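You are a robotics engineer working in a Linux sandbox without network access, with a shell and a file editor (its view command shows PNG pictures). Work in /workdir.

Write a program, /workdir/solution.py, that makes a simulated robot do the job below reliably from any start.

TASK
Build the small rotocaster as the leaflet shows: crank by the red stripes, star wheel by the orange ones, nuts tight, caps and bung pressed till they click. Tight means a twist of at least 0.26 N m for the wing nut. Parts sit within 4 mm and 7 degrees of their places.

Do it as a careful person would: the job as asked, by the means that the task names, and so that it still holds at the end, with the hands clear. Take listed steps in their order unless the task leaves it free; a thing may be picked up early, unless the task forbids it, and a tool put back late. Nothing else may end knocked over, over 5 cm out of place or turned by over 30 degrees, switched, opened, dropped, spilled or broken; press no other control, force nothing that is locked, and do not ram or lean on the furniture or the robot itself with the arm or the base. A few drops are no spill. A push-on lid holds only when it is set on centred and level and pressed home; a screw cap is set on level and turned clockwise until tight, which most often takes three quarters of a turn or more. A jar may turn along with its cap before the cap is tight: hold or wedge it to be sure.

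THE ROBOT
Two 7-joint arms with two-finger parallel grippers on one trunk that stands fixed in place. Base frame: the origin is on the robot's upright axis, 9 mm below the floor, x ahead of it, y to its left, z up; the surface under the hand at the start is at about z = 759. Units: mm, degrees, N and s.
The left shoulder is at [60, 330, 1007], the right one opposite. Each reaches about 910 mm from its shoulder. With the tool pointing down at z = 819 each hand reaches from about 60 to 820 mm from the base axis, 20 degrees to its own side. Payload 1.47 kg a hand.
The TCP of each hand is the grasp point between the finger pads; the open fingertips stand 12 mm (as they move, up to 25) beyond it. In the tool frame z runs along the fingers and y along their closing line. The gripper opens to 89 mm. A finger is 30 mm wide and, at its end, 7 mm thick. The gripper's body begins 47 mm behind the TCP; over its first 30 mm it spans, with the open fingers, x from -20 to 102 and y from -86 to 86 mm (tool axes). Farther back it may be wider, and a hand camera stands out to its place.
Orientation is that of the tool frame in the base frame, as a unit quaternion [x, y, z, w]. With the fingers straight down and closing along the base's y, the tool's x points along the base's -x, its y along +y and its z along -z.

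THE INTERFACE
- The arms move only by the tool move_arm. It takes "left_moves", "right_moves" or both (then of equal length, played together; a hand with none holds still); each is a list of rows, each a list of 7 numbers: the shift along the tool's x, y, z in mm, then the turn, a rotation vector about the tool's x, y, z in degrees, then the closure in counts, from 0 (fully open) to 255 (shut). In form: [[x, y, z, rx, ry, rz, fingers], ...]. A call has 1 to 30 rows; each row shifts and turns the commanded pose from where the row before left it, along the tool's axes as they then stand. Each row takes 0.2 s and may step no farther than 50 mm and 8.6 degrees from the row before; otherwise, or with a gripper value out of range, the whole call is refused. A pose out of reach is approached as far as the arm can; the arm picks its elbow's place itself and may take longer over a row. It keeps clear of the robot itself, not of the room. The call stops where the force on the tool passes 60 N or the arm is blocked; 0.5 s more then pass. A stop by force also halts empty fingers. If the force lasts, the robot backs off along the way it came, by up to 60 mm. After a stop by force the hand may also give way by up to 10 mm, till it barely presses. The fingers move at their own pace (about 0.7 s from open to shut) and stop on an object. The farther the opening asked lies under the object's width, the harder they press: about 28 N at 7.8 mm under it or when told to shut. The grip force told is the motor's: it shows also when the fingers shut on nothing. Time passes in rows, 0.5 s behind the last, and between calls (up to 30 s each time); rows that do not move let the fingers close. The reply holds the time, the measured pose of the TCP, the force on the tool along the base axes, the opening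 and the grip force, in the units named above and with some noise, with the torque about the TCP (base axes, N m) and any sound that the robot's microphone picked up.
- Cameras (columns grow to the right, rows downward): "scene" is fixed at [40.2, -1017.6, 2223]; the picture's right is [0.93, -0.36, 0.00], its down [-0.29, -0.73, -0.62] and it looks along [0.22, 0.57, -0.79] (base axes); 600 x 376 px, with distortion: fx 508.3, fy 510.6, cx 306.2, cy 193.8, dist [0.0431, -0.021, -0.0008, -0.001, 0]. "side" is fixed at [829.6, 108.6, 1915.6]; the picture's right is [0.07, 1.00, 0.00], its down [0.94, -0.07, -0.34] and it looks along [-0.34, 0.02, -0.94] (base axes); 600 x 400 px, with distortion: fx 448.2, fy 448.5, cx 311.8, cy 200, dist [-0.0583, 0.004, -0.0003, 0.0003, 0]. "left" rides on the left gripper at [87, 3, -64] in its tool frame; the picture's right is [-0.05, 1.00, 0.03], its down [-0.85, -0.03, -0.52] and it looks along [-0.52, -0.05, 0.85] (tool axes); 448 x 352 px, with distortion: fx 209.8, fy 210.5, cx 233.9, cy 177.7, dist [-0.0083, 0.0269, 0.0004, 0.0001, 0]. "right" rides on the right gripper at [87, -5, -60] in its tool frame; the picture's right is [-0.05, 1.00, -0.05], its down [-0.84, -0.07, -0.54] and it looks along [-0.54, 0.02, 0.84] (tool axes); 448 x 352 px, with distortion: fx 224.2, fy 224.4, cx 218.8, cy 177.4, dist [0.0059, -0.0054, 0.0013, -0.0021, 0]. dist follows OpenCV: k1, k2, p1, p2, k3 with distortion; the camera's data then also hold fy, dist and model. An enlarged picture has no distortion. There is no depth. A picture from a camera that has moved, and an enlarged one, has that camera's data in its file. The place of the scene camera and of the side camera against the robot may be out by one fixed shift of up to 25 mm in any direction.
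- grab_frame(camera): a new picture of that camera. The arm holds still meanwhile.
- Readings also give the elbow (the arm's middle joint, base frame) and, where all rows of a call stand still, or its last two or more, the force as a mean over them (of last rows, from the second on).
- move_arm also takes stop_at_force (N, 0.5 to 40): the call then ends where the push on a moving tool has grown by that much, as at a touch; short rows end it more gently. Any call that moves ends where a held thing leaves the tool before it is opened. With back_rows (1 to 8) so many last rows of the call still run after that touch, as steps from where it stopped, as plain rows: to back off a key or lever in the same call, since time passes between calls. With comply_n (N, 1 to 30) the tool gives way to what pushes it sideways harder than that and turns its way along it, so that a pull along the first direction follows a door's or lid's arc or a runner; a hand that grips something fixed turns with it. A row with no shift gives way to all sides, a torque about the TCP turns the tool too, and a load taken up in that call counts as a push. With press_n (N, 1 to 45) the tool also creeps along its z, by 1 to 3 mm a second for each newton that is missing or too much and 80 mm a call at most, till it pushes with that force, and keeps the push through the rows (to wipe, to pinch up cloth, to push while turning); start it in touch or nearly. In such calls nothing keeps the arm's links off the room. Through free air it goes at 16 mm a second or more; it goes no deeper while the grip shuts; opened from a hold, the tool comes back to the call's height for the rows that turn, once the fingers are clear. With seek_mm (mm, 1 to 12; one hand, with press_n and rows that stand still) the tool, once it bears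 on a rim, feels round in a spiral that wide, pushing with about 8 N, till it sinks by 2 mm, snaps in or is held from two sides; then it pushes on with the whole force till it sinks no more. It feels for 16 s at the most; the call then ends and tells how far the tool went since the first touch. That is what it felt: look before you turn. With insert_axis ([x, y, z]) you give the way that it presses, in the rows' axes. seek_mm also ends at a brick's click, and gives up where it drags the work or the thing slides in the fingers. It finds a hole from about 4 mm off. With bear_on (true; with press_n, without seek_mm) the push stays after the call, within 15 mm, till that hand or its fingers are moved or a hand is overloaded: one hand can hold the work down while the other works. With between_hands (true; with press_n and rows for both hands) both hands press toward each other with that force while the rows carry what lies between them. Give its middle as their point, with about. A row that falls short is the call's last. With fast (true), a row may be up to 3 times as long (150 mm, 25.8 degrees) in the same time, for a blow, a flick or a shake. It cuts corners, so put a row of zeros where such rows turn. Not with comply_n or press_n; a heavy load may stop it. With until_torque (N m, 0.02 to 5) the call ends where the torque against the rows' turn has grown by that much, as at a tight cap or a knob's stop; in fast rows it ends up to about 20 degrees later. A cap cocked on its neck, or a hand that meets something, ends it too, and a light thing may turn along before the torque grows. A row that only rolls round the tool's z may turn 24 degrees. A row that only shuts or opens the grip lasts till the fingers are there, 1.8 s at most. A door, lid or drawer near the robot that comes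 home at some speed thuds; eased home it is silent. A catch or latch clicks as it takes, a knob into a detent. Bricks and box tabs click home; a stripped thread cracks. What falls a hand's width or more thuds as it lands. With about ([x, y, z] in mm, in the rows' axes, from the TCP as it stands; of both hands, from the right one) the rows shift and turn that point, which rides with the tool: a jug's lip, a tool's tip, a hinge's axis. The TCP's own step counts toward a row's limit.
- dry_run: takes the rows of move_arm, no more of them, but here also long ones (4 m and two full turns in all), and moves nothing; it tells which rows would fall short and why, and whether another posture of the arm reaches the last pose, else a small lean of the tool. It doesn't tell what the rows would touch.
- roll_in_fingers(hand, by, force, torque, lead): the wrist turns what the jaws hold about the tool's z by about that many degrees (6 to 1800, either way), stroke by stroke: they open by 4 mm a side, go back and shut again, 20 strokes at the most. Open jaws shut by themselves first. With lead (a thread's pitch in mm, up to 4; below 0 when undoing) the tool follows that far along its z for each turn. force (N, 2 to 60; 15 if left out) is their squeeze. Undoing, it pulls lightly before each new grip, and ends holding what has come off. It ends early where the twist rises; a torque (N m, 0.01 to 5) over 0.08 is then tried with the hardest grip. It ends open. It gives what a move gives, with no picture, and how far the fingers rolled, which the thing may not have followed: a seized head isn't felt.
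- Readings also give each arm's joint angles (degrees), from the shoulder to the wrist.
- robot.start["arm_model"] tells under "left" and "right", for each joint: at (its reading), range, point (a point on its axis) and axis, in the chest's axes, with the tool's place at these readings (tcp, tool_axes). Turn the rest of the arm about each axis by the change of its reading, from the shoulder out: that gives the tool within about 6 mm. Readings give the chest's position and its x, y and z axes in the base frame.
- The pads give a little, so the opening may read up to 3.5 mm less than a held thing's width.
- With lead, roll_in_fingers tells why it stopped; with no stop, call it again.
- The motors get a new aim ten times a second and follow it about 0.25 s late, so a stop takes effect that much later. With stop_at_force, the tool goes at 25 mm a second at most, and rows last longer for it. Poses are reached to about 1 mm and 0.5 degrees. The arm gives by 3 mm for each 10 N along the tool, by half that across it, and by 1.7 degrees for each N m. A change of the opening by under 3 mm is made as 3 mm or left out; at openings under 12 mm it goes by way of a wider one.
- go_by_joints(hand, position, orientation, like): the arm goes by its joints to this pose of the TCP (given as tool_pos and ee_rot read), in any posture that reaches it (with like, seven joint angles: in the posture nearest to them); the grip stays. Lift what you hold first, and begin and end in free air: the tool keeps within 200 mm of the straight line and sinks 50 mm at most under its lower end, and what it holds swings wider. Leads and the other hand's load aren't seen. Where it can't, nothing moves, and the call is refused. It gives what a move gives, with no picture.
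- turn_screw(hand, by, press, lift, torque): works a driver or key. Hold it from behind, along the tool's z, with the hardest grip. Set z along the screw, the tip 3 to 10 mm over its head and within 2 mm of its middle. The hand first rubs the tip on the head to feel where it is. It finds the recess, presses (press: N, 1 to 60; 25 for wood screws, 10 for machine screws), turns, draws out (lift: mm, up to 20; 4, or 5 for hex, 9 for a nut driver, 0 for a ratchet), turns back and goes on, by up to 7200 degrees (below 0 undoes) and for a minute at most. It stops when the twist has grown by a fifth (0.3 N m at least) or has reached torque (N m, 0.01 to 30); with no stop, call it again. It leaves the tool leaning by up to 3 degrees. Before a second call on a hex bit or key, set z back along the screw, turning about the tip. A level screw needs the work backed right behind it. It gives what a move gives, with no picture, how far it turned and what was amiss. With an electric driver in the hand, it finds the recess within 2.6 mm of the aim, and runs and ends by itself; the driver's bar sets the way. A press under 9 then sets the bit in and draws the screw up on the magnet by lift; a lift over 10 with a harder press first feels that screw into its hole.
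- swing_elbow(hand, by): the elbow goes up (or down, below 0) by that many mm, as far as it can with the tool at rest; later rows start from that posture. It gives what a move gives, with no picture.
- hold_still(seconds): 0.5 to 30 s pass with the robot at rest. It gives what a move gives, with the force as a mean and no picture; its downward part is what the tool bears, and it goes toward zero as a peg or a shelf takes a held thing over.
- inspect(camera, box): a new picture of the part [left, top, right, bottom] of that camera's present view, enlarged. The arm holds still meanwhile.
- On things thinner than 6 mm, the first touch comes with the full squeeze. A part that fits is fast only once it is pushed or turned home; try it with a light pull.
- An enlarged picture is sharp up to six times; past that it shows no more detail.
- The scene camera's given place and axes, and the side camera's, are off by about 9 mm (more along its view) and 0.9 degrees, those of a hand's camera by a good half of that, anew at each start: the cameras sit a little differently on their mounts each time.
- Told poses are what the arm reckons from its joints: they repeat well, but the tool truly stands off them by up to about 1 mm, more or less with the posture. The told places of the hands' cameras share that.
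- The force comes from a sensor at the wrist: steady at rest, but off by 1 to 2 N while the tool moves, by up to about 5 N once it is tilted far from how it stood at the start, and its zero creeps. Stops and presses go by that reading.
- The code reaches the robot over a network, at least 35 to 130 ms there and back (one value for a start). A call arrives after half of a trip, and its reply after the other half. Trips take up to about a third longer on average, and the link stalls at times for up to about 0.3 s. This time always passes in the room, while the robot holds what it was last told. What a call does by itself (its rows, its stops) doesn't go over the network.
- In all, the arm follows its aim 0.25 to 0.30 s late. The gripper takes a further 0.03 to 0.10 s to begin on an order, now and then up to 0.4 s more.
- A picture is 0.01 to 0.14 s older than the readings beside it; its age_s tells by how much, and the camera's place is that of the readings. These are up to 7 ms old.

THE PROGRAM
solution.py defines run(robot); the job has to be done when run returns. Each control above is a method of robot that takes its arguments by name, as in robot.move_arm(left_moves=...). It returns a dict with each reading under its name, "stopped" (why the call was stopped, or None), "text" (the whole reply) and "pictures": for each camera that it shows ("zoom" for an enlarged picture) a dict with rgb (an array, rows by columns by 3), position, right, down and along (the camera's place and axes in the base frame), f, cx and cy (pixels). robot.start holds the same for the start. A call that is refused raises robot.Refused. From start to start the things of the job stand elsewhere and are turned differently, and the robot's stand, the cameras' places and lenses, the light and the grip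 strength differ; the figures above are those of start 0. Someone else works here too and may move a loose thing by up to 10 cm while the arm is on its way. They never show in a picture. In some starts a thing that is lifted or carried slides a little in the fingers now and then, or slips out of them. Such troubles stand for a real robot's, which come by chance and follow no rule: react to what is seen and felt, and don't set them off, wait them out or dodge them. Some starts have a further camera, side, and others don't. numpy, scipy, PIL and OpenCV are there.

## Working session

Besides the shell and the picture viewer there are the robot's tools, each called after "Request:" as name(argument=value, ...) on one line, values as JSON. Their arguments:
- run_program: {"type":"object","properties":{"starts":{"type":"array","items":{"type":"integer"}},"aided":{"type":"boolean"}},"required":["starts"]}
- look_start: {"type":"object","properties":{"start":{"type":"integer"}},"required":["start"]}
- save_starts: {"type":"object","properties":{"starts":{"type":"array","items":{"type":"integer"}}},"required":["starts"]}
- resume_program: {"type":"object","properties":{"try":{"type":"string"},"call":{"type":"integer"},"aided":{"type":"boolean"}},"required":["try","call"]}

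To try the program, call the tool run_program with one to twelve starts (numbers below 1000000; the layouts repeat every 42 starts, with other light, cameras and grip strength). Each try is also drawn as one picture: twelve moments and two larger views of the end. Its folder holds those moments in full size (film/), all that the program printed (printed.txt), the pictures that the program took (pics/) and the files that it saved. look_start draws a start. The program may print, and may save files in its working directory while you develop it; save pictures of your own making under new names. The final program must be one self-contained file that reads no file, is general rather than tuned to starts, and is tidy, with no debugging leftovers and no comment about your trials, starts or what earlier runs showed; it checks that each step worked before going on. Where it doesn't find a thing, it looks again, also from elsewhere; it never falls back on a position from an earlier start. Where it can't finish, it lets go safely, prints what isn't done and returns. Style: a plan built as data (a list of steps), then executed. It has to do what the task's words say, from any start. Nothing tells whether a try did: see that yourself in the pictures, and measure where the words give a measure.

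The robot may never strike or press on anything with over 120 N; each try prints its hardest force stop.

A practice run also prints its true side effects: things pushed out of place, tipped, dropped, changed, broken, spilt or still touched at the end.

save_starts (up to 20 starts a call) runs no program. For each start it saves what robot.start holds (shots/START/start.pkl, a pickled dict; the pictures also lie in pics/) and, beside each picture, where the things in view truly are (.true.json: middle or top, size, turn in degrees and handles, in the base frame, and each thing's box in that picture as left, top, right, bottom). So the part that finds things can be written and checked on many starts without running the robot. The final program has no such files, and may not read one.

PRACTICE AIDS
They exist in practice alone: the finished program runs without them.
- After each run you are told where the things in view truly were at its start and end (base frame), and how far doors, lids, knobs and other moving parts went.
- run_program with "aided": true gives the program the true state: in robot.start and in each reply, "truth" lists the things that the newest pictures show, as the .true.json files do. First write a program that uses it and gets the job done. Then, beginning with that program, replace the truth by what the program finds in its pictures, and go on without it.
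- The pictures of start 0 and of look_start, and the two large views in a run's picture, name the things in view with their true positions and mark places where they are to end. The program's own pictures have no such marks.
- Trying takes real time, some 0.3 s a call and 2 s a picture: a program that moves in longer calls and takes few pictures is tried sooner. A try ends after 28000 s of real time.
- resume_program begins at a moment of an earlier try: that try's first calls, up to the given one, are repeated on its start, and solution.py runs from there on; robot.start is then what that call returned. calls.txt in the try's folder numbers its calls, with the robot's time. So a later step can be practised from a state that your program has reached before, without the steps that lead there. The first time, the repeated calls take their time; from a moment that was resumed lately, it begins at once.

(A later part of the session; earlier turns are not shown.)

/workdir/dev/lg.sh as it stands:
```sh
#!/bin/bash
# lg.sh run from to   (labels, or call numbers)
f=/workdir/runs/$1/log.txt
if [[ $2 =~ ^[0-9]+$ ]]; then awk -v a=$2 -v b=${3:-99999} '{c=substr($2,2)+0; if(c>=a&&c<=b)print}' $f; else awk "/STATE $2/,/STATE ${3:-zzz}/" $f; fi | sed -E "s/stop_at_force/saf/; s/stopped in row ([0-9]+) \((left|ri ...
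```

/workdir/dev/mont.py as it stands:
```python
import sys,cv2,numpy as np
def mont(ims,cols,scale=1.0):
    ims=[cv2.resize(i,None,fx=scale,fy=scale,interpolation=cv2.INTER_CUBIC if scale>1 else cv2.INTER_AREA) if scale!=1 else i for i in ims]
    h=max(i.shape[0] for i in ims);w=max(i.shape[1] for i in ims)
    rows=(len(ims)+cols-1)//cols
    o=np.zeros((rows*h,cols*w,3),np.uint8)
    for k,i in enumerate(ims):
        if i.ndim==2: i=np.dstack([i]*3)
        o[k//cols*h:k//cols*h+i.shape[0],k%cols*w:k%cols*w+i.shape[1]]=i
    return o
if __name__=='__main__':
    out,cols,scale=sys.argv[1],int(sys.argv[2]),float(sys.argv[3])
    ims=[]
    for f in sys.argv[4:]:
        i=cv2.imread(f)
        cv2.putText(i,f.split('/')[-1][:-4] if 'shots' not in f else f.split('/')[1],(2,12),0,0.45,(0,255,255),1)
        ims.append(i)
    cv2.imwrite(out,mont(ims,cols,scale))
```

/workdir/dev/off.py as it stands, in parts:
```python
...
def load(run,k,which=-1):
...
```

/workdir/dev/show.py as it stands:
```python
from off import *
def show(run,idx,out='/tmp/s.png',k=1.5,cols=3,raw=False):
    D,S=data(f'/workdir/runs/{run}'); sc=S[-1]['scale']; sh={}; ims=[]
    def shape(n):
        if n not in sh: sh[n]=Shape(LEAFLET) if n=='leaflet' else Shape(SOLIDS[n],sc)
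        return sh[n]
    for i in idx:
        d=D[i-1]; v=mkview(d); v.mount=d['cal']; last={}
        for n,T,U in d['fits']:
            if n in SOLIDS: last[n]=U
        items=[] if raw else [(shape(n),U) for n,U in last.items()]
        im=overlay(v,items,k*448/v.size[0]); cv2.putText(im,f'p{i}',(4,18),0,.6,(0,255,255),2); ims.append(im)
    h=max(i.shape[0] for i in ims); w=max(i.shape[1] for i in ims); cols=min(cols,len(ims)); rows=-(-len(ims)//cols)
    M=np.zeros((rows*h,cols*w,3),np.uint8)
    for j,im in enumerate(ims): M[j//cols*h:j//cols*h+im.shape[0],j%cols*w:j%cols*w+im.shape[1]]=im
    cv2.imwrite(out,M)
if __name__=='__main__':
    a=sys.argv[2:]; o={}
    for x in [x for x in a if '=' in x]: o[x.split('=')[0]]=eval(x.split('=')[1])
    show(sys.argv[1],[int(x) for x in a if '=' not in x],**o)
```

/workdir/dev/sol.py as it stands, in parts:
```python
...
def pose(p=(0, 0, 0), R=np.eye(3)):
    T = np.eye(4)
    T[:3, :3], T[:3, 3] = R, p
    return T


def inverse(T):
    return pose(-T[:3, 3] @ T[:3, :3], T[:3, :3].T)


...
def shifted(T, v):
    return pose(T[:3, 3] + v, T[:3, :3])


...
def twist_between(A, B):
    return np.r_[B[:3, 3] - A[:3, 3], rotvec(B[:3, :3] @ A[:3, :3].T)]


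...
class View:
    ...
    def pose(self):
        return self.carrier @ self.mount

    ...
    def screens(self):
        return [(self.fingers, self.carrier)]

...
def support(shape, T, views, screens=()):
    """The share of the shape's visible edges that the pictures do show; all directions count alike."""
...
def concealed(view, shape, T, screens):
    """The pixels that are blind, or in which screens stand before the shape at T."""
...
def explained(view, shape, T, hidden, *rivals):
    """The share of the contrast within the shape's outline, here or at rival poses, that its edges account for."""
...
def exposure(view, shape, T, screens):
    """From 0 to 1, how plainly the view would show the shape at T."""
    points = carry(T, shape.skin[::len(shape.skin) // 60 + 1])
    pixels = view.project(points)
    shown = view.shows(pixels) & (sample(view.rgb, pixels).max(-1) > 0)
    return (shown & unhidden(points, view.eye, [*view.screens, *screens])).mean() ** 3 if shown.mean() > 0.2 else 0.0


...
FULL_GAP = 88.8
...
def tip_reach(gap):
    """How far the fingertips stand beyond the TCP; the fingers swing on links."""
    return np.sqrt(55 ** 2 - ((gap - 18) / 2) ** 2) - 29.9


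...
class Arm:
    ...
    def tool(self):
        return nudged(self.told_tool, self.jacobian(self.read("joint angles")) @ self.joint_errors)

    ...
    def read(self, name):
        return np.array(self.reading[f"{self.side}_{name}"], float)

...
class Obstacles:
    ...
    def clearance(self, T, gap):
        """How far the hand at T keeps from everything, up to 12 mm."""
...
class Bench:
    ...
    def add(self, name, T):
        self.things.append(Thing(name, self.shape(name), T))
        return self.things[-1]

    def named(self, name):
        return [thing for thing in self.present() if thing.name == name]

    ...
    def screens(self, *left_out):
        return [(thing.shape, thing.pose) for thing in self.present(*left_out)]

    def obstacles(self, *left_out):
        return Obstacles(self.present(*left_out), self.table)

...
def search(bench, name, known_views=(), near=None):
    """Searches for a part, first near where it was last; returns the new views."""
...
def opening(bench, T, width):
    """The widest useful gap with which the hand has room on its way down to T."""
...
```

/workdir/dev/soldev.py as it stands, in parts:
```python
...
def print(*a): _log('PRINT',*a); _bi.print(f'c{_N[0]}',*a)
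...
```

View /tmp/s.png

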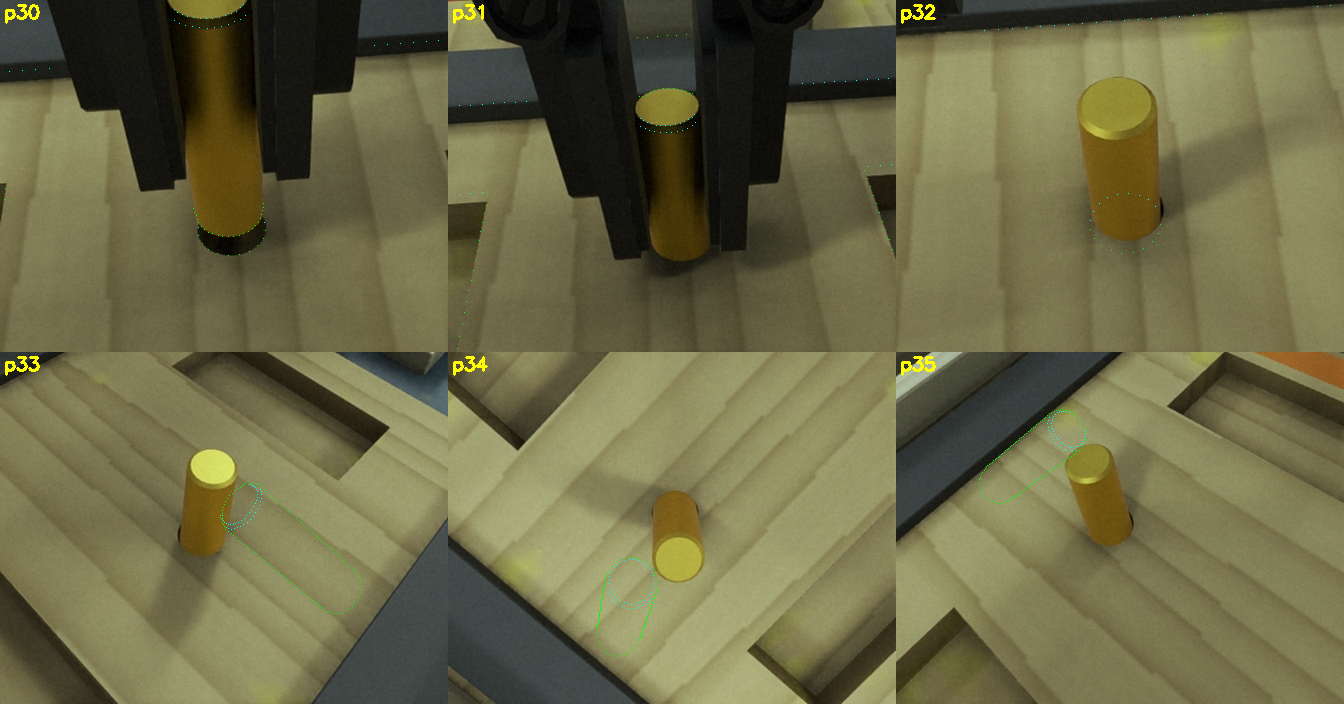

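```bash
cd /workdir && dev/lg.sh 034_start100 690 728 | grep -v go_b | cut -c1-170; echo; dev/lg.sh 034_start99 755 830 | grep -v "go_b .$" | cut -c1-170; grep -n "passed its limit" runs/034_start{85,99,103}/log.txt | cut -c1-300
```

```text
[c691 p137] host lower mould [1.6 .4 -.3] [. .1 .] sup .69
[c691 p137] CHECK [.7 .3 . .3 . .]
[c691 p137] == STATE batten
[c691 p137] take batten right 1.61 [0, 0] w 33.18 [412. -319. 754.]
[c695 p138] sight batten [. -.4 -.] [-. . -.1] sup .93
[c703 p138] r {} stopped in row 2 (right hand): the held thing left the tool; the commanded pose is now the measured one [412.3 -319.4 830.8] F [-.7 . -1.2] M [.01 -.11 .
[c703 p138] PRINT batten: the batten has slipped out of the fingers
[c705 p138] (state)
[c711 p141] cand batten True (0.64, [411, -321, 766]) (0.32, [411, -320, 749])
[c715 p143] examine batten .81 [411.8 -316.3 765.8] [-. 1. -.]
[c715 p143] PRINT batten: no batten lies so that it can be taken
[c717 p143] (state)
[c723 p146] cand batten True (0.39, [411, -321, 766]) (0.19, [411, -320, 749])
[c727 p148] examine batten .8 [412. -316.2 765.8] [. 1. .01]
[c727 p148] PRINT batten: no batten lies so that it can be taken

[c756 p145] hand lower mould [. . 3.7] [.1 -.1 .2] sup .93
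[c757 p146] sight inner frame [-.5 -1.5 -.] [. -. .1] sup .74
[c761 p147] hand lower mould [. . -.] [. . .] sup .9
[c761 p147] host inner frame [.9 -.1 -.4] [-.1 . .] sup .89
[c765 p147] r {saf: 3} TOUCH [541.1 -41.3 933.7] F [.7 .1 .5] M [-.01 .07 .01] g 57.3
[c766 p147] r {p6} [541.7 -41.5 933.7] F [.2 -.7 4.7] M [-.05 .16 .03] g 57.3
[c766 p147] SHORT -.1
[c767 p147] r {p1} [540.5 -42.1 934.1] F [.9 . -.8] M [.01 .13 .01] g 57.3
[c769 p148] hand lower mould [. . -.] [. -. .] sup .9
[c769 p148] host inner frame [1.2 -.2 -.5] [-. .1 -.] sup .88
[c769 p148] (state)
[c773 p149] host inner frame [.8 .1 -.7] [-. . .1] sup .63
[c783 p152] examine lower mould .01 [544.1 -39.7 905.8] [-1. . .03]
[c783 p152] PRINT lower mould: the lower mould doesnt sit in its place
[c785 p152] (state)
[c794 p155] cand lower mould False (0.22, [503, -198, 755]) (0.2, [631, -353, 755]) (0.19, [280, -157, 755]) (0.17, [506, -204, 755])
[c803 p158] cand bung False (0.0, [744, -458, 785])
[c803 p158] cand lower mould True (0.15, [418, -180, 784]) (0.13, [380, -209, 755]) (0.12, [394, -199, 784]) (0.12, [379, -196, 792])
[c812 p160] examine lower mould .01 [418.9 -193. 787.5] [-.01 -1. .09]
[c819 p162] examine lower mould .0 [380.3 -208.5 769.7] [. . 1.]
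[c821 p162] PRINT lower mould: the right arm was held up on its way
[c823 p162] (state)
[c823 p162] cand lower mould True
runs/034_start85/log.txt:700:[2805s c1201 p188]    move r {'press_n': 45.0} -> stopped in row 3 (right hand): the force on the tool passed its limit at 60 N (the readings are from after the {'heard': 'snap'} [ 497.    48.3 1002. ] F [-1.5 -0.7  2.1] M [ 0.   -0.2   0.01] g 0.0
runs/034_start99/log.txt:767:[3139s c1352 p230]    move r {'press_n': 36.0} -> stopped in row 6 (right hand): the force on the tool passed its limit at 60 N (the readings are from after the {'heard': 'snap'} [541.4 -41.3 995.3] F [ 0.3 -1.4  1.5] M [0.05 0.11 0.03] g 0.0
runs/034_start103/log.txt:1140:[4034s c1924 p273]    move r {'press_n': 45.0} -> stopped in row 5 (right hand): the force on the tool passed its limit at 63 N (the readings are from after the {'heard': 'snap'} [491.2  44.4 976.3] F [-0.9 -1.1  2.5] M [-0.02  0.06 -0.02] g 0.0
```

```bash
cd /workdir/dev && python3 show.py 034_start99 148 149 150 151 152 k=1 cols=3; cd ..; dev/lg.sh 034_start99 819 822; dev/lg.sh 034_start99 823 900 | grep -v "go_b .$" | cut -c1-150 | head -30; echo; dev/lg.sh 034_start99 598 650 | grep -v "go_b .$" | cut -c1-150
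```

```text
[c819 p162] examine lower mould .0 [380.3 -208.5 769.7] [. . 1.]
[c821 p162] go_b r
[c821 p162] PRINT lower mould: the right arm was held up on its way
[c823 p162] (state)
[c823 p162] cand lower mould True
[c845 p172] cand bung False (0.73, [743, -449, 785])
[c845 p172] cand wing nut False (0.49, [354, -135, 755]) (0.33, [439, -248, 755]) (0.31, [501, -216, 755]) (0.3, [434, -247, 755])
[c845 p172] cand lower mould True (0.56, [468, -230, 784]) (0.44, [469, -228, 755]) (0.33, [459, -222, 784]) (0.32, [460, -230, 755])
[c850 p174] examine lower mould .81 [468.1 -229.9 769.4] [. . -1.]
[c850 p174] take lower mould right 17.86 [38, 52] w 56.9 [468. -230. 769.]
[c853 p175] sight lower mould [-.1 -.3 .1] [. -. .] sup .97
[c858 p175] set_down [420. -610. 798.]
[c862 p176] hand lower mould [-.4 -.1 -.2] [-.2 .1 .1] sup .87
[c865 p176] r {saf: 2.5} TOUCH [421.6 -609.8 793.] F [.6 -.3 .6] M [.1 .02 -.08] g 57.3
[c868 p176] take lower mould right 20.71 [60, 30] w 56.9 [410. -621. 792.]
[c873 p177] sight lower mould [-.5 -.4 -.9] [-.1 -. .] sup .83
[c885 p178] hand lower mould [-.2 .1 .4] [-.1 -.2 .] sup .84
[c886 p179] sight inner frame [-.6 -.2 .4] [.1 . .1] sup .83
[c890 p180] hand lower mould [-. -. .] [. -.1 -.] sup .86
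[c890 p180] host inner frame [-.3 -.3 -.4] [. -. .1] sup .82
[c894 p180] r {saf: 3} TOUCH [540.5 -42. 935.9] F [.2 -.6 .5] M [.09 .02 .04] g 57.3
[c895 p180] r {p6} [540.9 -41.7 935.7] F [-.5 -1.2 5.4] M [.02 .02 .02] g 57.3
[c895 p180] SHORT -.11
[c896 p180] r {p1} [540.1 -42.3 936.] F [1.3 -.3 -1.1] M [.07 .05 .03] g 57.3
[c898 p181] hand lower mould [. . .] [. -. -.] sup .89
[c898 p181] host inner frame [.6 -.2 -1.] [-.1 -. -.2] sup .79
[c898 p181] (state)

[c600 p112] hand blue cap [-. . .] [-. -. -.1] sup .89
[c600 p112] host outer frame [.3 .3 -.7] [.1 .1 .1] sup .88
[c605 p112] r {saf: 3} TOUCH [551.4 -141.1 931.7] F [.7 .1 .3] M [.04 .07 .09] g 41.3
[c606 p112] r {p5} [551.5 -141.2 931.7] F [1.3 .9 4.5] M [.19 .05 .07] g 41.3
[c606 p112] SHORT 3.54
[c607 p112] r {p1} [551.1 -141.2 931.9] F [.8 . .4] M [.07 .06 .09] g 41.3
[c609 p113] hand blue cap [-.5 -.2 .3] [-. .4 -.1] sup .9
[c609 p113] host outer frame [.3 .2 -.5] [.1 -. .1] sup .72
[c609 p113] (state)
[c613 p114] host outer frame [.5 .3 .] [. -. .1] sup .62
[c620 p117] examine blue cap .66 [548.4 -119.5 918.5] [-. -.14 .99]
[c620 p117] PRINT plain-side frame cap: the blue cap doesnt sit in its place
[c622 p117] (state)
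[c628 p120] take blue cap right 1.17 [8, 0] w 40.83 [548. -119. 918.]
[c631 p121] sight blue cap [-. . -.] [.1 . -.4] sup .81
[c639 p121] DRAW fast False
[c643 p122] hand blue cap [-.6 .2 .8] [.1 -.5 -.1] sup .89
[c644 p123] sight outer frame [-1. -.1 .] [. . .3] sup .73
[c648 p124] hand blue cap [-.4 -.1 .4] [.1 -.4 -.1] sup .88
[c648 p124] host outer frame [-.5 .2 .4] [-. -. -.] sup .86
[c650 p124] r {saf: 3} TOUCH [550.5 -129.9 934.6] F [.4 .2 .5] M [-.05 .1 .01] g 41.3
```

View /tmp/s.png

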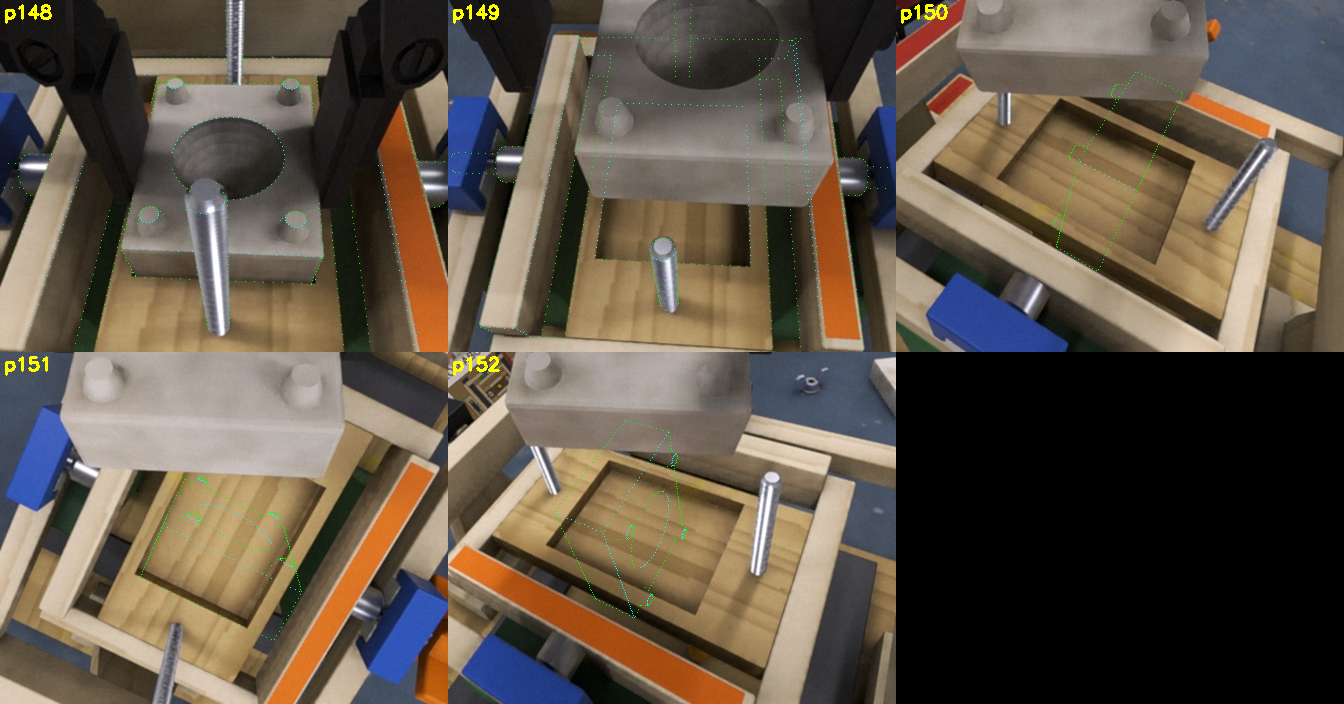

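```bash
cd /workdir/dev && ls ../runs/034_start99; cat > t1.py <<'E'
from off import *
b,V=load(34,99,769)
print([ (i,V[i-1].gap) for i in range(147,156)])
a=b.active; print(a.gap,a.closure, a.tool[:3,3], a.hold[:3,3])
th=a.load; a.load=None; th.pose=a.tool@a.hold
print(opening(b,a.tool,a.gap+1))
o=b.obstacles()
for extra in (20,14,9,6):
    print(extra,[round(o.clearance(shifted(a.tool,Z*u),min(a.gap+1+extra,FULL_GAP)),2) for u in (0,15,35)])
E
python3 t1.py; sed -n '768,776p' ../runs/034_start99/calls.txt
```

```text
calls.txt
data.pkl
film
film.png
log.txt
pics
printed.txt
rgb.bin
solution.py
start.pkl
states.pkl
texts.txt
[(147, 57.3), (148, 57.3), (149, 72.3), (150, 57.3), (151, 57.3), (152, 57.3), (153, 57.3), (154, 57.3), (155, 57.3)]
57.3 255 [540.24 -41.4  934.58] [-0.37  0.03 36.51]
72.3
20 [np.float64(2.42), 12, 12]
14 [np.float64(5.41), np.float64(10.4), 12]
9 [np.float64(5.07), np.float64(9.07), 12]
6 [np.float64(3.57), np.float64(8.35), 12]
768 1282.6 s move_arm
769 1282.7 s inspect
770 1284.2 s move_arm
771 1285.7 s move_arm
772 1287.0 s move_arm
773 1287.2 s inspect
774 1288.6 s move_arm
775 1291.3 s move_arm
776 1293.6 s move_arm
```

```bash
cd /workdir && awk '/^770 /,/^773 /' runs/034_start99/texts.txt | grep -i "^77\|right_\(tool\|contact\|finger\|grasp\)\|heard\|stop" | cut -c1-200; python3 - <<'E'
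import re
t=open('/workdir/runs/034_start99/texts.txt').read()
for c in range(748,758):
    m=re.search(rf'^{c} (.*?)(?=^{c+1} )',t,re.S|re.M)
    print(c,m[1].split('\n')[0][:50],re.findall(r'right_(?:tool_pos|contact_force|finger_gap|grasp_force): (.*)',m[1]))
E
cd dev; python3 show.py 034_start99 145 146 147 149 k=1 cols=4 raw=1
```

```text
770 move_arm {} 
right_tool_pos: [540.6, -42.8, 933.6]
right_contact_force: [1.6, -2.1, -1.8]
right_finger_gap: 72.0
right_grasp_force: 0.0
771 move_arm {} 
right_tool_pos: [540.9, -42.3, 953.8]
right_contact_force: [0.8, 0.2, -1.1]
right_finger_gap: 72.3
right_grasp_force: 0.1
772 move_arm {} 
right_tool_pos: [541.1, -41.5, 989.2]
right_contact_force: [1.0, 0.1, -1.1]
right_finger_gap: 72.3
right_grasp_force: 0.0
773 inspect {'camera': 'right', 'box': [114, 106, 334, 279]} 
748 move_arm {}  ['[691.2, -581.6, 813.4]', '[0.8, 0.0, 0.5]', '76.8', '0.0']
749 move_arm {'stop_at_force': 5}  ['[691.0, -581.2, 787.7]', '[0.9, 0.2, 0.3]', '76.8', '0.0']
750 move_arm {}  ['[691.3, -581.3, 788.2]', '[0.8, 0.1, 0.3]', '57.3', '28.2']
751 move_arm {}  ['[691.0, -581.6, 817.6]', '[1.0, 0.2, -1.0]', '57.3', '27.8']
752 move_arm {}  ['[691.6, -581.7, 840.3]', '[1.0, 0.0, -1.2]', '57.3', '27.6']
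753 move_arm {}  ['[711.6, -445.4, 926.6]', '[0.9, 0.1, -0.9]', '57.3', '27.6']
754 go_by_joints {'hand': 'right', 'position': [540.55 ['[540.1, -42.9, 1064.0]', '[0.9, 0.0, -1.0]', '57.3', '28.1']
755 move_arm {}  ['[541.0, -44.3, 1048.1]', '[0.8, 0.1, -1.1]', '57.3', '28.1']
756 inspect {'camera': 'right', 'box': [104, 144, 346, []
757 inspect {'camera': 'right', 'box': [81, 61, 331, 2 []
```

View /tmp/s.png

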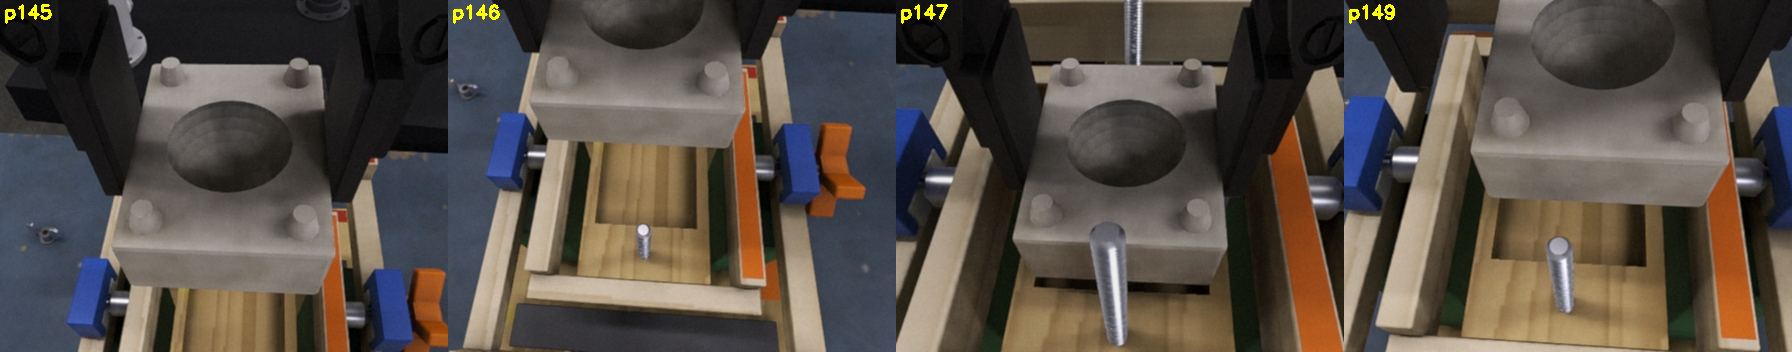

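```bash
cd /workdir && dev/lg.sh 034_start103 505 580 | grep -v "go_b .$" | grep -v "{p1}" | cut -c1-130 | head -50; echo ...; dev/lg.sh 034_start103 580 1400 | grep "take\|SHORT\|PRINT\|CHECK\|snap" | sed 's/\[c[0-9]* p[0-9]*\] SHORT//' | cut -c1-100 | tr '\n' ' '
```

```text
[c509 p96] sight black cap [-.3 -.7 -.6] [1.5 -. -.8] sup .81
[c516 p96] set_down [315. -80. 752.]
[c520 p97] hand black cap [1.4 .4 -.6] [-.8 -.6 .4] sup .85
[c523 p97] l {saf: 2.5} TOUCH [313.5 -61.3 774.9] F [-.1 .6 .4] M [-.09 -.01 -.01] g 39.7
[c526 p97] take black cap left .69 [0, 0] w 38.95 [314. -81. 756.]
[c530 p98] sight black cap [.1 1. .] [-. . -.3] sup .87
[c542 p99] hand black cap [-.4 .4 .3] [-. -.6 .] sup .89
[c543 p100] sight outer frame [-1.1 .8 -.] [. . -.3] sup .8
[c547 p101] hand black cap [-.2 -.1 .1] [. -.4 .] sup .9
[c547 p101] host outer frame [-.1 .6 .2] [-. -. .] sup .7
[c552 p101] l {saf: 3} TOUCH [569.2 53.1 929.] F [-.8 .7 .6] M [-.11 -.08 .] g 39.7
[c553 p101] l {p6} [569.5 52.9 928.8] F [-1.2 1.9 5.6] M [-.17 -.1 .] g 39.7
[c553 p101] SHORT 8.37
[c557 p102] hand black cap [.1 .1 -.1] [-. -.1 -.] sup .88
[c557 p102] host outer frame [-.4 .4 .] [-. . -.] sup .75
[c562 p102] l {saf: 3} TOUCH [568.6 53.1 928.8] F [-.8 .7 .7] M [-.12 -.08 .01] g 39.7
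[c563 p102] l {p6} [569. 52.9 928.5] F [-1.6 1.5 6.2] M [-.13 -.07 .] g 39.7
[c563 p102] SHORT 7.99
[c567 p103] hand black cap [. . -.] [-. . -.] sup .89
[c567 p103] host outer frame [-.1 .3 .2] [-. -. .1] sup .69
[c569 p103] l {saf: 3} TOUCH [567.6 53.1 928.8] F [-.8 .5 .8] M [-.08 -.06 .] g 39.7
[c570 p103] l {p6} [568.2 52.6 928.8] F [-1.7 1.2 5.8] M [-.1 -.09 .] g 39.7
[c570 p103] SHORT 8.47
[c574 p104] hand black cap [-.1 -. .] [-. -. .] sup .9
[c574 p104] host outer frame [.1 .2 -.3] [. . -.] sup .75
[c576 p104] l {saf: 3} TOUCH [569.7 53.6 929.] F [-.5 .8 .7] M [-.14 -.03 -.01] g 39.7
[c577 p104] l {p6} [570.4 53.3 928.8] F [-1.5 1.4 5.9] M [-.14 -.06 -.01] g 39.7
[c577 p104] SHORT 7.95
...
 8.23  8.69  8.19  8.07  8.13  8.61  8.56  8.07 [c652 p112] PRINT plain-side frame cap: the black cap wont go in [c671 p116] take black cap left .71 [0, 0] w 38.95 [321. -105. 756.]  8.27  8.23  8.53  8.43  8.78  8.44  8.94  9.06  8.61  8.76  8.48  8.32 [c789 p131] PRINT plain-side frame cap: the black cap wont go in [c809 p135] take black cap left 2.69 [0, 0] w 38.95 [321. -105. 756.]  8.01  8.45  8.18  8.35  8.52  8.16  8.06  8.17  7.99  7.94  8.22  8.37 [c927 p150] PRINT plain-side frame cap: the black cap wont go in [c946 p154] take black cap left 2.73 [0, 0] w 38.95 [320. -105. 756.]  8.55  8.55  8.68  8.58  8.54  8.69  8.5  8.54  8.6  8.45  8.95  8.73 [c1069 p169] PRINT plain-side frame cap: the black cap wont go in [c1089 p173] take black cap left 5.36 [0, 0] w 14.33 [321. -106. 756.]  9.16  9.09  9.43  9.22  9.3  9.74  9.05  9.41  9.14  9.57  9.3  9.1 [c1208 p188] PRINT plain-side frame cap: the black cap wont go in [c1227 p192] take black cap left 5.36 [0, 0] w 14.33 [320. -106. 756.]  9.61  10.21  9.93  9.66  9.95  9.17  9.37  9.19  10.24  9.53  9.81  2.68 [c1349 p209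] CHECK [-. .3 3. .4 .1 -.2] [c1357 p209] l {p29} {heard: snap} [571.8 53.1 935.1] F [-5.2 3.8 30.2] M [.21 .21 .] g .0 [c1363 p210] CHECK [-.2 -.2 2. -.1 -.1 -.1] [c1363 p210] take crank right 1.62 [0, 0] w 17.96 [348. -470. 755.]  -2.79 [c1391 p216] CHECK [1.3 -1.6 .4 3.8 1.2 .4] [c1391 p216] take star wheel right 2.74 [0, 0] w 42.79 [597. -310. 768.] 
```

```bash
cd /workdir/dev && python3 show.py 034_start103 100 101 103 196 208 209 k=1 cols=3; cd ..; dev/lg.sh 034_start103 1230 1350 | grep "{p[56]}\|SHORT" | cut -c1-75 | paste - - | cut -c1-110
```

```text
[c1253 p196] l {p6} [570.3 53.5 937.1] F [-1.1 -.3 6.6] M [-.02 . -.02] g 1	[c1253 p196] SHORT 9.61
[c1263 p197] l {p6} [569.9 53.5 936.9] F [-1. -.3 6.5] M [.01 .04 -.02] g 1	[c1263 p197] SHORT 10.21
[c1273 p198] l {p6} [569.5 55. 936.6] F [-.5 .2 6.3] M [-.06 .08 -.02] g 14	[c1273 p198] SHORT 9.93
[c1281 p199] l {p6} [569.7 52.1 936.8] F [-1. -.1 6.2] M [-.06 .02 -.01] g 	[c1281 p199] SHORT 9.66
[c1289 p200] l {p6} [570.9 52.8 936.9] F [-.8 -.3 6.4] M [-.02 .03 -.01] g 	[c1289 p200] SHORT 9.95
[c1297 p201] l {p6} [569.5 53.3 936.8] F [-.7 -.4 6.3] M [. .06 -.02] g 14.	[c1297 p201] SHORT 9.17
[c1307 p202] l {p6} [569.5 55.8 936.9] F [-1.3 .7 6.4] M [-.05 .05 -.01] g 	[c1307 p202] SHORT 9.37
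[c1314 p203] l {p6} [570. 52.2 936.6] F [-1. .2 6.7] M [-.05 .05 -.02] g 14	[c1314 p203] SHORT 9.19
[c1321 p204] l {p6} [570.8 54. 937.] F [-1.3 -.1 6.6] M [-.06 -.01 -.02] g 	[c1321 p204] SHORT 10.24
[c1328 p205] l {p6} [568.9 52.5 936.8] F [. -.1 6.4] M [-.01 .03 -.02] g 14	[c1328 p205] SHORT 9.53
[c1335 p206] l {p6} [569.1 53.9 936.9] F [-1.2 -.4 6.6] M [. . -.02] g 14.0	[c1335 p206] SHORT 9.81
[c1342 p207] l {p6} [570.6 53.5 929.5] F [-2. .6 7.4] M [-.04 .08 -.02] g 1	[c1342 p207] SHORT 2.68
```

View /tmp/s.png

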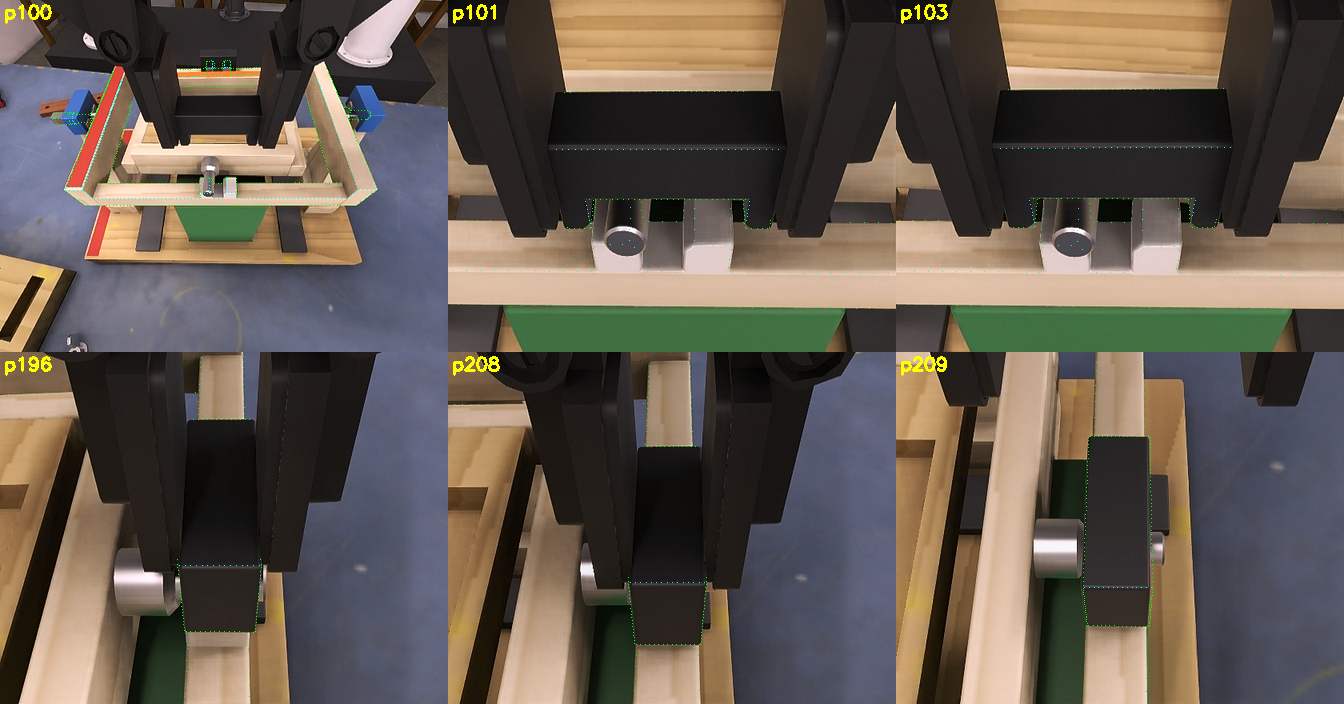

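```bash
cd /workdir; dev/lg.sh 034_start103 "inner frame" "plain-side frame cap" | grep "STATE\|CHECK\|SHORT\|snap\|sight outer\|{p[1-9][0-9]" | cut -c1-130; dev/lg.sh 034_start85 "red-side upright$" "inner frame" | grep "take\|SHORT\|PRINT\|CHECK\|sight\|exam" | sed 's/\[c[0-9]* p[0-9]*\] SHORT//' | cut -c1-100 | tr '\n' ' '
```

```text
[c256 p62] == STATE inner frame
[c272 p65] sight outer frame [-.5 -.1 .] [. . .1] sup .76
[c280 p66] SHORT .08
[c287 p68] CHECK [-. -.3 -.2 -. .2 .]
[c287 p68] == STATE red-side uprights cap
[c312 p72] SHORT 1.43
[c319 p74] CHECK [.2 .1 1.2 -.2 -.7 .4]
[c329 p74] r {p11} [508.7 -84.5 936.4] F [-2.3 -1.1 11.6] M [-.07 .23 -.01] g .0
[c330 p74] r {p19} [508.6 -84.2 936.2] F [-4.4 -1.8 19.5] M [-.11 .35 -.02] g .0
[c331 p74] r {p27} {heard: snap} [508.4 -84.2 935.4] F [-6.1 -3.1 28.5] M [-.2 .52 -.03] g .0
[c337 p75] CHECK [-2. -.5 .6 -.2 -.8 .2]
[c337 p75] == STATE plain-side uprights cap
[c384 p81] SHORT -.49
[c391 p83] CHECK [.3 .3 .8 .3 .7 -2.1]
[c401 p83] l {p11} [473.3 171.5 936.6] F [-2.9 1.1 11.4] M [-.09 .03 .01] g .0
[c402 p83] l {p19} [473.5 171.4 936.5] F [-4.1 .6 19.3] M [-.06 .07 .03] g .0
[c403 p83] l {p27} {heard: snap} [473.6 171. 935.4] F [-6.5 1.1 27.6] M [.04 .15 .04] g .0
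[c409 p84] CHECK [-.2 -.7 -1. -.5 .9 -.8]
[c409 p84] == STATE orange-side frame cap
[c445 p89] sight outer frame [-.8 -.3 .6] [-. -. -.] sup .75
[c459 p90] SHORT 1.89
[c466 p92] CHECK [.6 -2. 2.6 -1.5 .5 .1]
[c473 p92] l {p12} [412.5 30.3 936.1] F [-3.9 2.7 11.8] M [-.04 .02 .01] g .0
[c474 p92] l {p20} [412.6 30.1 936.] F [-5.1 3.9 20.8] M [.04 .02 .] g .0
[c475 p92] l {p28} [412.7 29.9 935.8] F [-5.4 5.1 28.3] M [.06 .08 .] g .0
[c476 p92] l {p36} {heard: snap} [412.2 30.1 934.9] F [-6.7 6.1 37.] M [.06 .13 .01] g .0
[c482 p93] CHECK [-.1 -.8 1.8 -1.7 .6 .1]
[c482 p93] == STATE plain-side frame cap
[c162 p44] take upright right 1.33 [7, 7] w 16.1 [747. -286. 842.] [c167 p45] sight upright [.2 .3 .] [-. -. .1] sup .89 [c179 p47] sight board [.4 .3 .1] [. . -.] sup .9  39.4  38.72  38.8  38.64  38.72  38.75  31.02  26.55  7.44  26.58  7.57  12.5 [c296 p59] PRINT red-side upright: the upright wont go in [c315 p63] take upright right .08 [0, 0] w 16.1 [599. -145. 834.] [c318 p64] sight upright [-5. 1.1 .] [. -. .1] sup .64 [c328 p66] sight board [.3 -.3 .] [. -. -.] sup .85  .6 [c349 p69] CHECK [-. 2.2 .7 .8 -. -.1] [c349 p69] take upright right 2.88 [15, 15] w 16.1 [761. -225. 842.] [c352 p70] sight upright [.4 -1.9 .1] [1.2 . -4.6] sup .8 [c364 p72] sight board [1. .1 .3] [-. -. .] sup .88  -2.64 [c379 p75] CHECK [-.2 -1.2 -1.7 -1. -.1 -.2] [c379 p75] take outer frame left .86 [0, 0] w 15.24 [629. 454. 772.] [c384 p76] sight outer frame [2. .5 -.] [. -. .4] sup .3 [c384 p76] PRINT outer frame: the outer frame isnt where it was [c399 p82] examine outer frame .67 [680.1 518.8 772.4] [-. . 1.] [c399 p82] take outer frame left .73 [0, 0] w 15.24 [680. 519. 772.] [c402 p83] sight outer frame [-.2 -.1 -.] [. . -.1] sup .84 [c412 p85] sight board [.9 .3 .] [. . -.] sup .86  .8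 [c429 p88] CHECK [-.2 .2 .4 -.1 . .] 
```

```bash
cd /workdir/dev && python3 show.py 034_start103 68 89 92 93 k=1 cols=4 raw=1; cp /tmp/s.png /tmp/s1.png;  python3 show.py 034_start85 46 48 54 56 k=1 cols=4; python3 -c "
import cv2,numpy as np
cv2.imwrite('/tmp/s.png',np.vstack([cv2.imread('/tmp/s1.png'),cv2.imread('/tmp/s.png')]))"; cd ..; dev/lg.sh 034_start85 167 296 | grep "hand up" | cut -c1-100
```

```text
[c178 p46] hand upright [-.1 -.6 .3] [. .5 -.] sup .81
[c183 p48] hand upright [-2. -.1 -.1] [-.1 -.6 -.] sup .74
[c193 p49] hand upright [-.2 -. .2] [. .3 -.1] sup .69
[c203 p50] hand upright [-.2 -. -.1] [. -.2 -.] sup .68
[c210 p51] hand upright [-.1 . -.1] [. -.2 .] sup .66
[c218 p52] hand upright [.1 -.1 -.] [. .1 -.] sup .64
[c225 p53] hand upright [-. . .] [. .1 -.] sup .66
[c235 p54] hand upright [-2.4 .2 7.4] [.2 1.4 .] sup .75
[c245 p55] hand upright [-.1 -. 6.] [-.1 .6 -.1] sup .81
[c255 p56] hand upright [-.1 . .1] [. -.1 -.] sup .8
[c269 p57] hand upright [-.9 -. -.2] [. -.7 -.] sup .79
[c279 p58] hand upright [1. -.1 .1] [.3 .4 .] sup .82
[c289 p59] hand upright [.4 -.1 .4] [. .7 -.] sup .82
```

View /tmp/s.png

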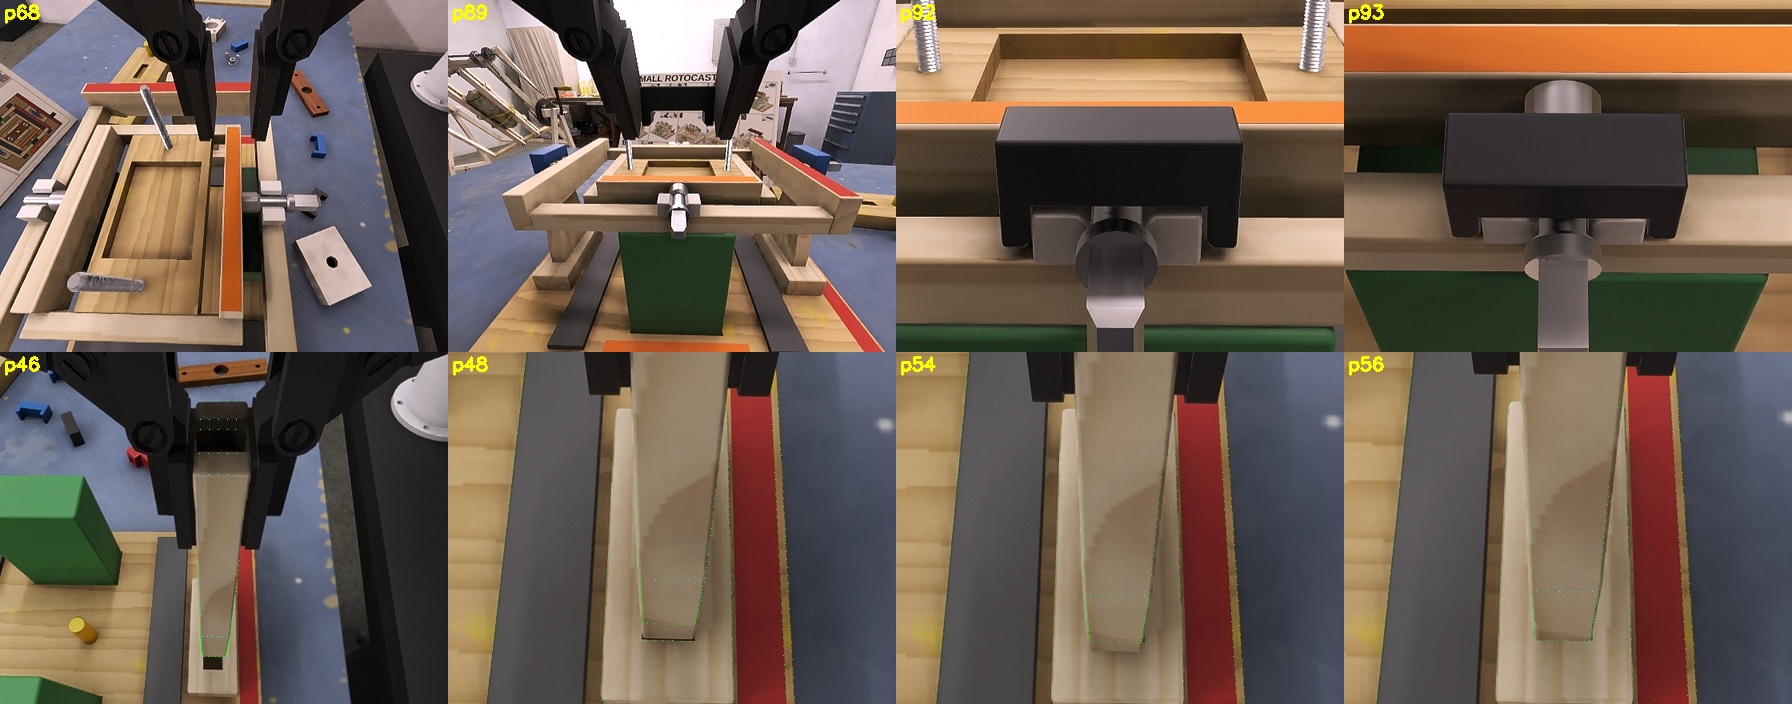

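```bash
cd /workdir/dev && nproc && cat > hstat.py <<'E'
from off import *
import re,multiprocessing as mp
def one(r):
    run,k=int(r.split('/')[-1][:3]),int(r.split('start')[1]); out=[]
    try: b,V=load(run,k,'peg')
    except Exception as e: return []
    first=False
    for l in open(r+'/log.txt'):
        if ' take ' in l: first=True
        m=re.search(r' p(\d+)\] +hand ([a-z ]+) \[',l)
        if m and first:
            first=False; v=V[int(m[1])-1]; d=v.d; n,T0,T=d['fits'][0]; b.things=[]
            for nm,P in d['things']: b.add(nm,P)
            th=min(b.named(n),key=lambda t:np.linalg.norm((t.pose-T0)[:3,3])); screens=b.screens(th); sh=th.shape
            pads=v.carrier@pose(Z*(tip_reach(d['gap'])-6)); within=inverse(pads)@T0; plain=exposure(v,sh,T0,screens)
            moved, borne = twist_between(pads, T @ inverse(within)), support(sh, T, [v], screens)
            odd = (0.03 * (max(moved[2], 0) + np.log1p(np.linalg.norm(moved[:3]))) + 0.003 * np.linalg.norm(moved[3:]) + 0.026 + 0.3 * max(plain - exposure(v, sh, T, screens), 0))
            h=concealed(v,sh,T,screens); acc=.7*explained(v,sh,T,h)+.3*explained(v,sh,T,h,T0)
            out.append((borne*acc**.5-odd,run,k,int(m[1]),n,borne,acc,odd,np.linalg.norm(moved[:3]),np.linalg.norm(moved[3:])))
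    return out
if __name__=='__main__':
    R=sum(mp.Pool(4).map(one,sorted(glob.glob('/workdir/runs/02[6-9]*')+glob.glob('/workdir/runs/03[014]*'))),[])
    R.sort(); print(len(R),np.percentile([r[0] for r in R],[1,2,5,10,50]))
    f=lambda r:'%.2f %d:%d p%d %s b%.2f a%.2f o%.2f d%.0f r%.0f'%r
    for r in R[:16]: print(f(r))
    print('big moves'); 
    for r in R[16:]:
        if r[-2]>6 or r[-1]>6: print(f(r))
E
OMP_NUM_THREADS=1 python3 hstat.py; cat > tint.py <<'E'
from off import *
def ref(rgb):
    logs = np.log(cv2.GaussianBlur(rgb, (0, 0), 0.7) + 8)
    tint = np.dstack([logs[..., 0] - logs[..., 1], logs[..., 2] - logs[..., 1], logs.mean(-1)])
    blueness = tint[..., 1] - tint[..., 0]; table = (blueness > 0.1) & (blueness < 0.55) & (tint[..., 2] > 3.9); r=np.zeros(3)
    for _ in range(2):
        if table.mean() < 0.02: return [-0.12, 0.15, np.median(tint[..., 2]) - 0.4,0]
        r=np.median(tint[table], axis=0); table = (np.abs(tint-r) < [0.06, 0.06, 0.5]).all(-1)
    return [*r,table.mean()]
for k in (87,99,102,103):
    b,V=load(34,k,'peg'); vs=V[:110]
    for side in('left','right'):
        R=np.array([ref(v.rgb) for v in vs if v.side==side]); big=R[:,3]>.25; m=np.median(R[big],0)[:3]
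        print(k,side[0],m,'sd',R[big].std(0)[:3],'max',abs(R[big,:3]-m).max(0),'| few: rms',np.sqrt(((R[~big,:3]-m)**2).mean(0)),'max',abs(R[~big,:3]-m).max(0))
E
python3 tint.py
```

```text
2
912 [0.53 0.57 0.62 0.66 0.77]
0.09 34:102 p116 star wheel b0.51 a0.40 o0.23 d14 r39
0.34 27:19 p166 bung b0.57 a0.60 o0.11 d2 r14
0.37 28:5 p172 bung b0.64 a0.51 o0.08 d1 r13
0.39 28:18 p156 bung b0.62 a0.81 o0.17 d7 r26
0.39 28:16 p189 bung b0.61 a0.88 o0.18 d9 r28
0.43 34:99 p208 wing nut b0.63 a0.69 o0.10 d2 r5
0.44 27:15 p168 bung b0.64 a0.79 o0.13 d2 r7
0.51 26:9 p147 crank b0.59 a0.86 o0.04 d1 r1
0.51 28:16 p168 wing nut b0.69 a0.76 o0.09 d2 r1
0.53 28:17 p140 blue cap b0.64 a0.87 o0.07 d1 r5
0.53 28:16 p70 upright b0.74 a0.84 o0.14 d27 r6
0.55 27:15 p117 crank b0.62 a0.91 o0.05 d1 r0
0.55 26:3 p220 crank b0.71 a0.82 o0.10 d5 r7
0.55 26:3 p106 inner frame b0.75 a0.81 o0.13 d4 r1
0.55 28:1 p107 crank b0.65 a0.90 o0.07 d1 r1
0.55 31:46 p52 upright b0.76 a0.63 o0.05 d1 r0
big moves
0.62 26:8 p94 black cap b0.79 a0.94 o0.14 d2 r11
0.64 27:18 p95 black cap b0.81 a0.87 o0.11 d1 r12
0.66 31:42 p46 upright b0.79 a0.90 o0.09 d7 r1
0.67 26:3 p210 crank b0.81 a0.84 o0.08 d1 r8
0.67 34:103 p88 black cap b0.80 a0.86 o0.08 d1 r10
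0.70 34:95 p80 blue cap b0.85 a0.90 o0.11 d2 r7
0.72 26:3 p134 black cap b0.89 a0.85 o0.10 d1 r7
0.74 34:95 p41 rest b0.93 a0.89 o0.14 d31 r0
0.74 34:85 p34 rest b0.89 a0.87 o0.09 d6 r1
0.76 27:11 p124 upper mould b0.90 a0.88 o0.09 d6 r1
0.78 34:99 p34 rest b0.91 a0.91 o0.09 d7 r0
0.78 31:42 p91 black cap b0.88 a0.98 o0.09 d3 r6
0.79 34:99 p108 blue cap b0.90 a0.97 o0.09 d3 r6
0.83 31:50 p40 rest b0.96 a0.92 o0.09 d6 r0
0.85 27:15 p94 blue cap b0.93 a0.99 o0.07 d2 r6
87 l [-0.11  0.13  4.75] sd [0.03 0.03 0.07] max [0.09 0.09 0.15] | few: rms [0.07 0.08 0.21] max [0.09 0.1  0.42]
87 r [-0.21  0.06  4.59] sd [0.03 0.03 0.12] max [0.05 0.05 0.38] | few: rms [0.07 0.07 0.27] max [0.09 0.09 0.67]
99 l [-0.12  0.17  4.44] sd [0.01 0.01 0.09] max [0.03 0.02 0.23] | few: rms [0.01 0.02 0.27] max [0.03 0.03 0.66]
99 r [-0.12  0.17  4.34] sd [0.02 0.02 0.15] max [0.05 0.04 0.26] | few: rms [0.01 0.01 0.39] max [0.03 0.03 1.27]
102 l [-0.06  0.13  4.43] sd [0.01 0.   0.12] max [0.02 0.01 0.23] | few: rms [0.02 0.01 0.11] max [0.06 0.02 0.3 ]
102 r [-0.04  0.13  4.44] sd [0.02 0.03 0.13] max [0.05 0.07 0.27] | few: rms [0.04 0.05 0.32] max [0.08 0.2  1.12]
103 l [-0.03  0.19  4.71] sd [0.02 0.02 0.15] max [0.05 0.04 0.34] | few: rms [0.08 0.06 0.57] max [0.13 0.14 1.22]
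103 r [-0.    0.17  4.8 ] sd [0.03 0.03 0.17] max [0.05 0.06 0.33] | few: rms [0.07 0.05 0.29] max [0.18 0.2  0.57]
```

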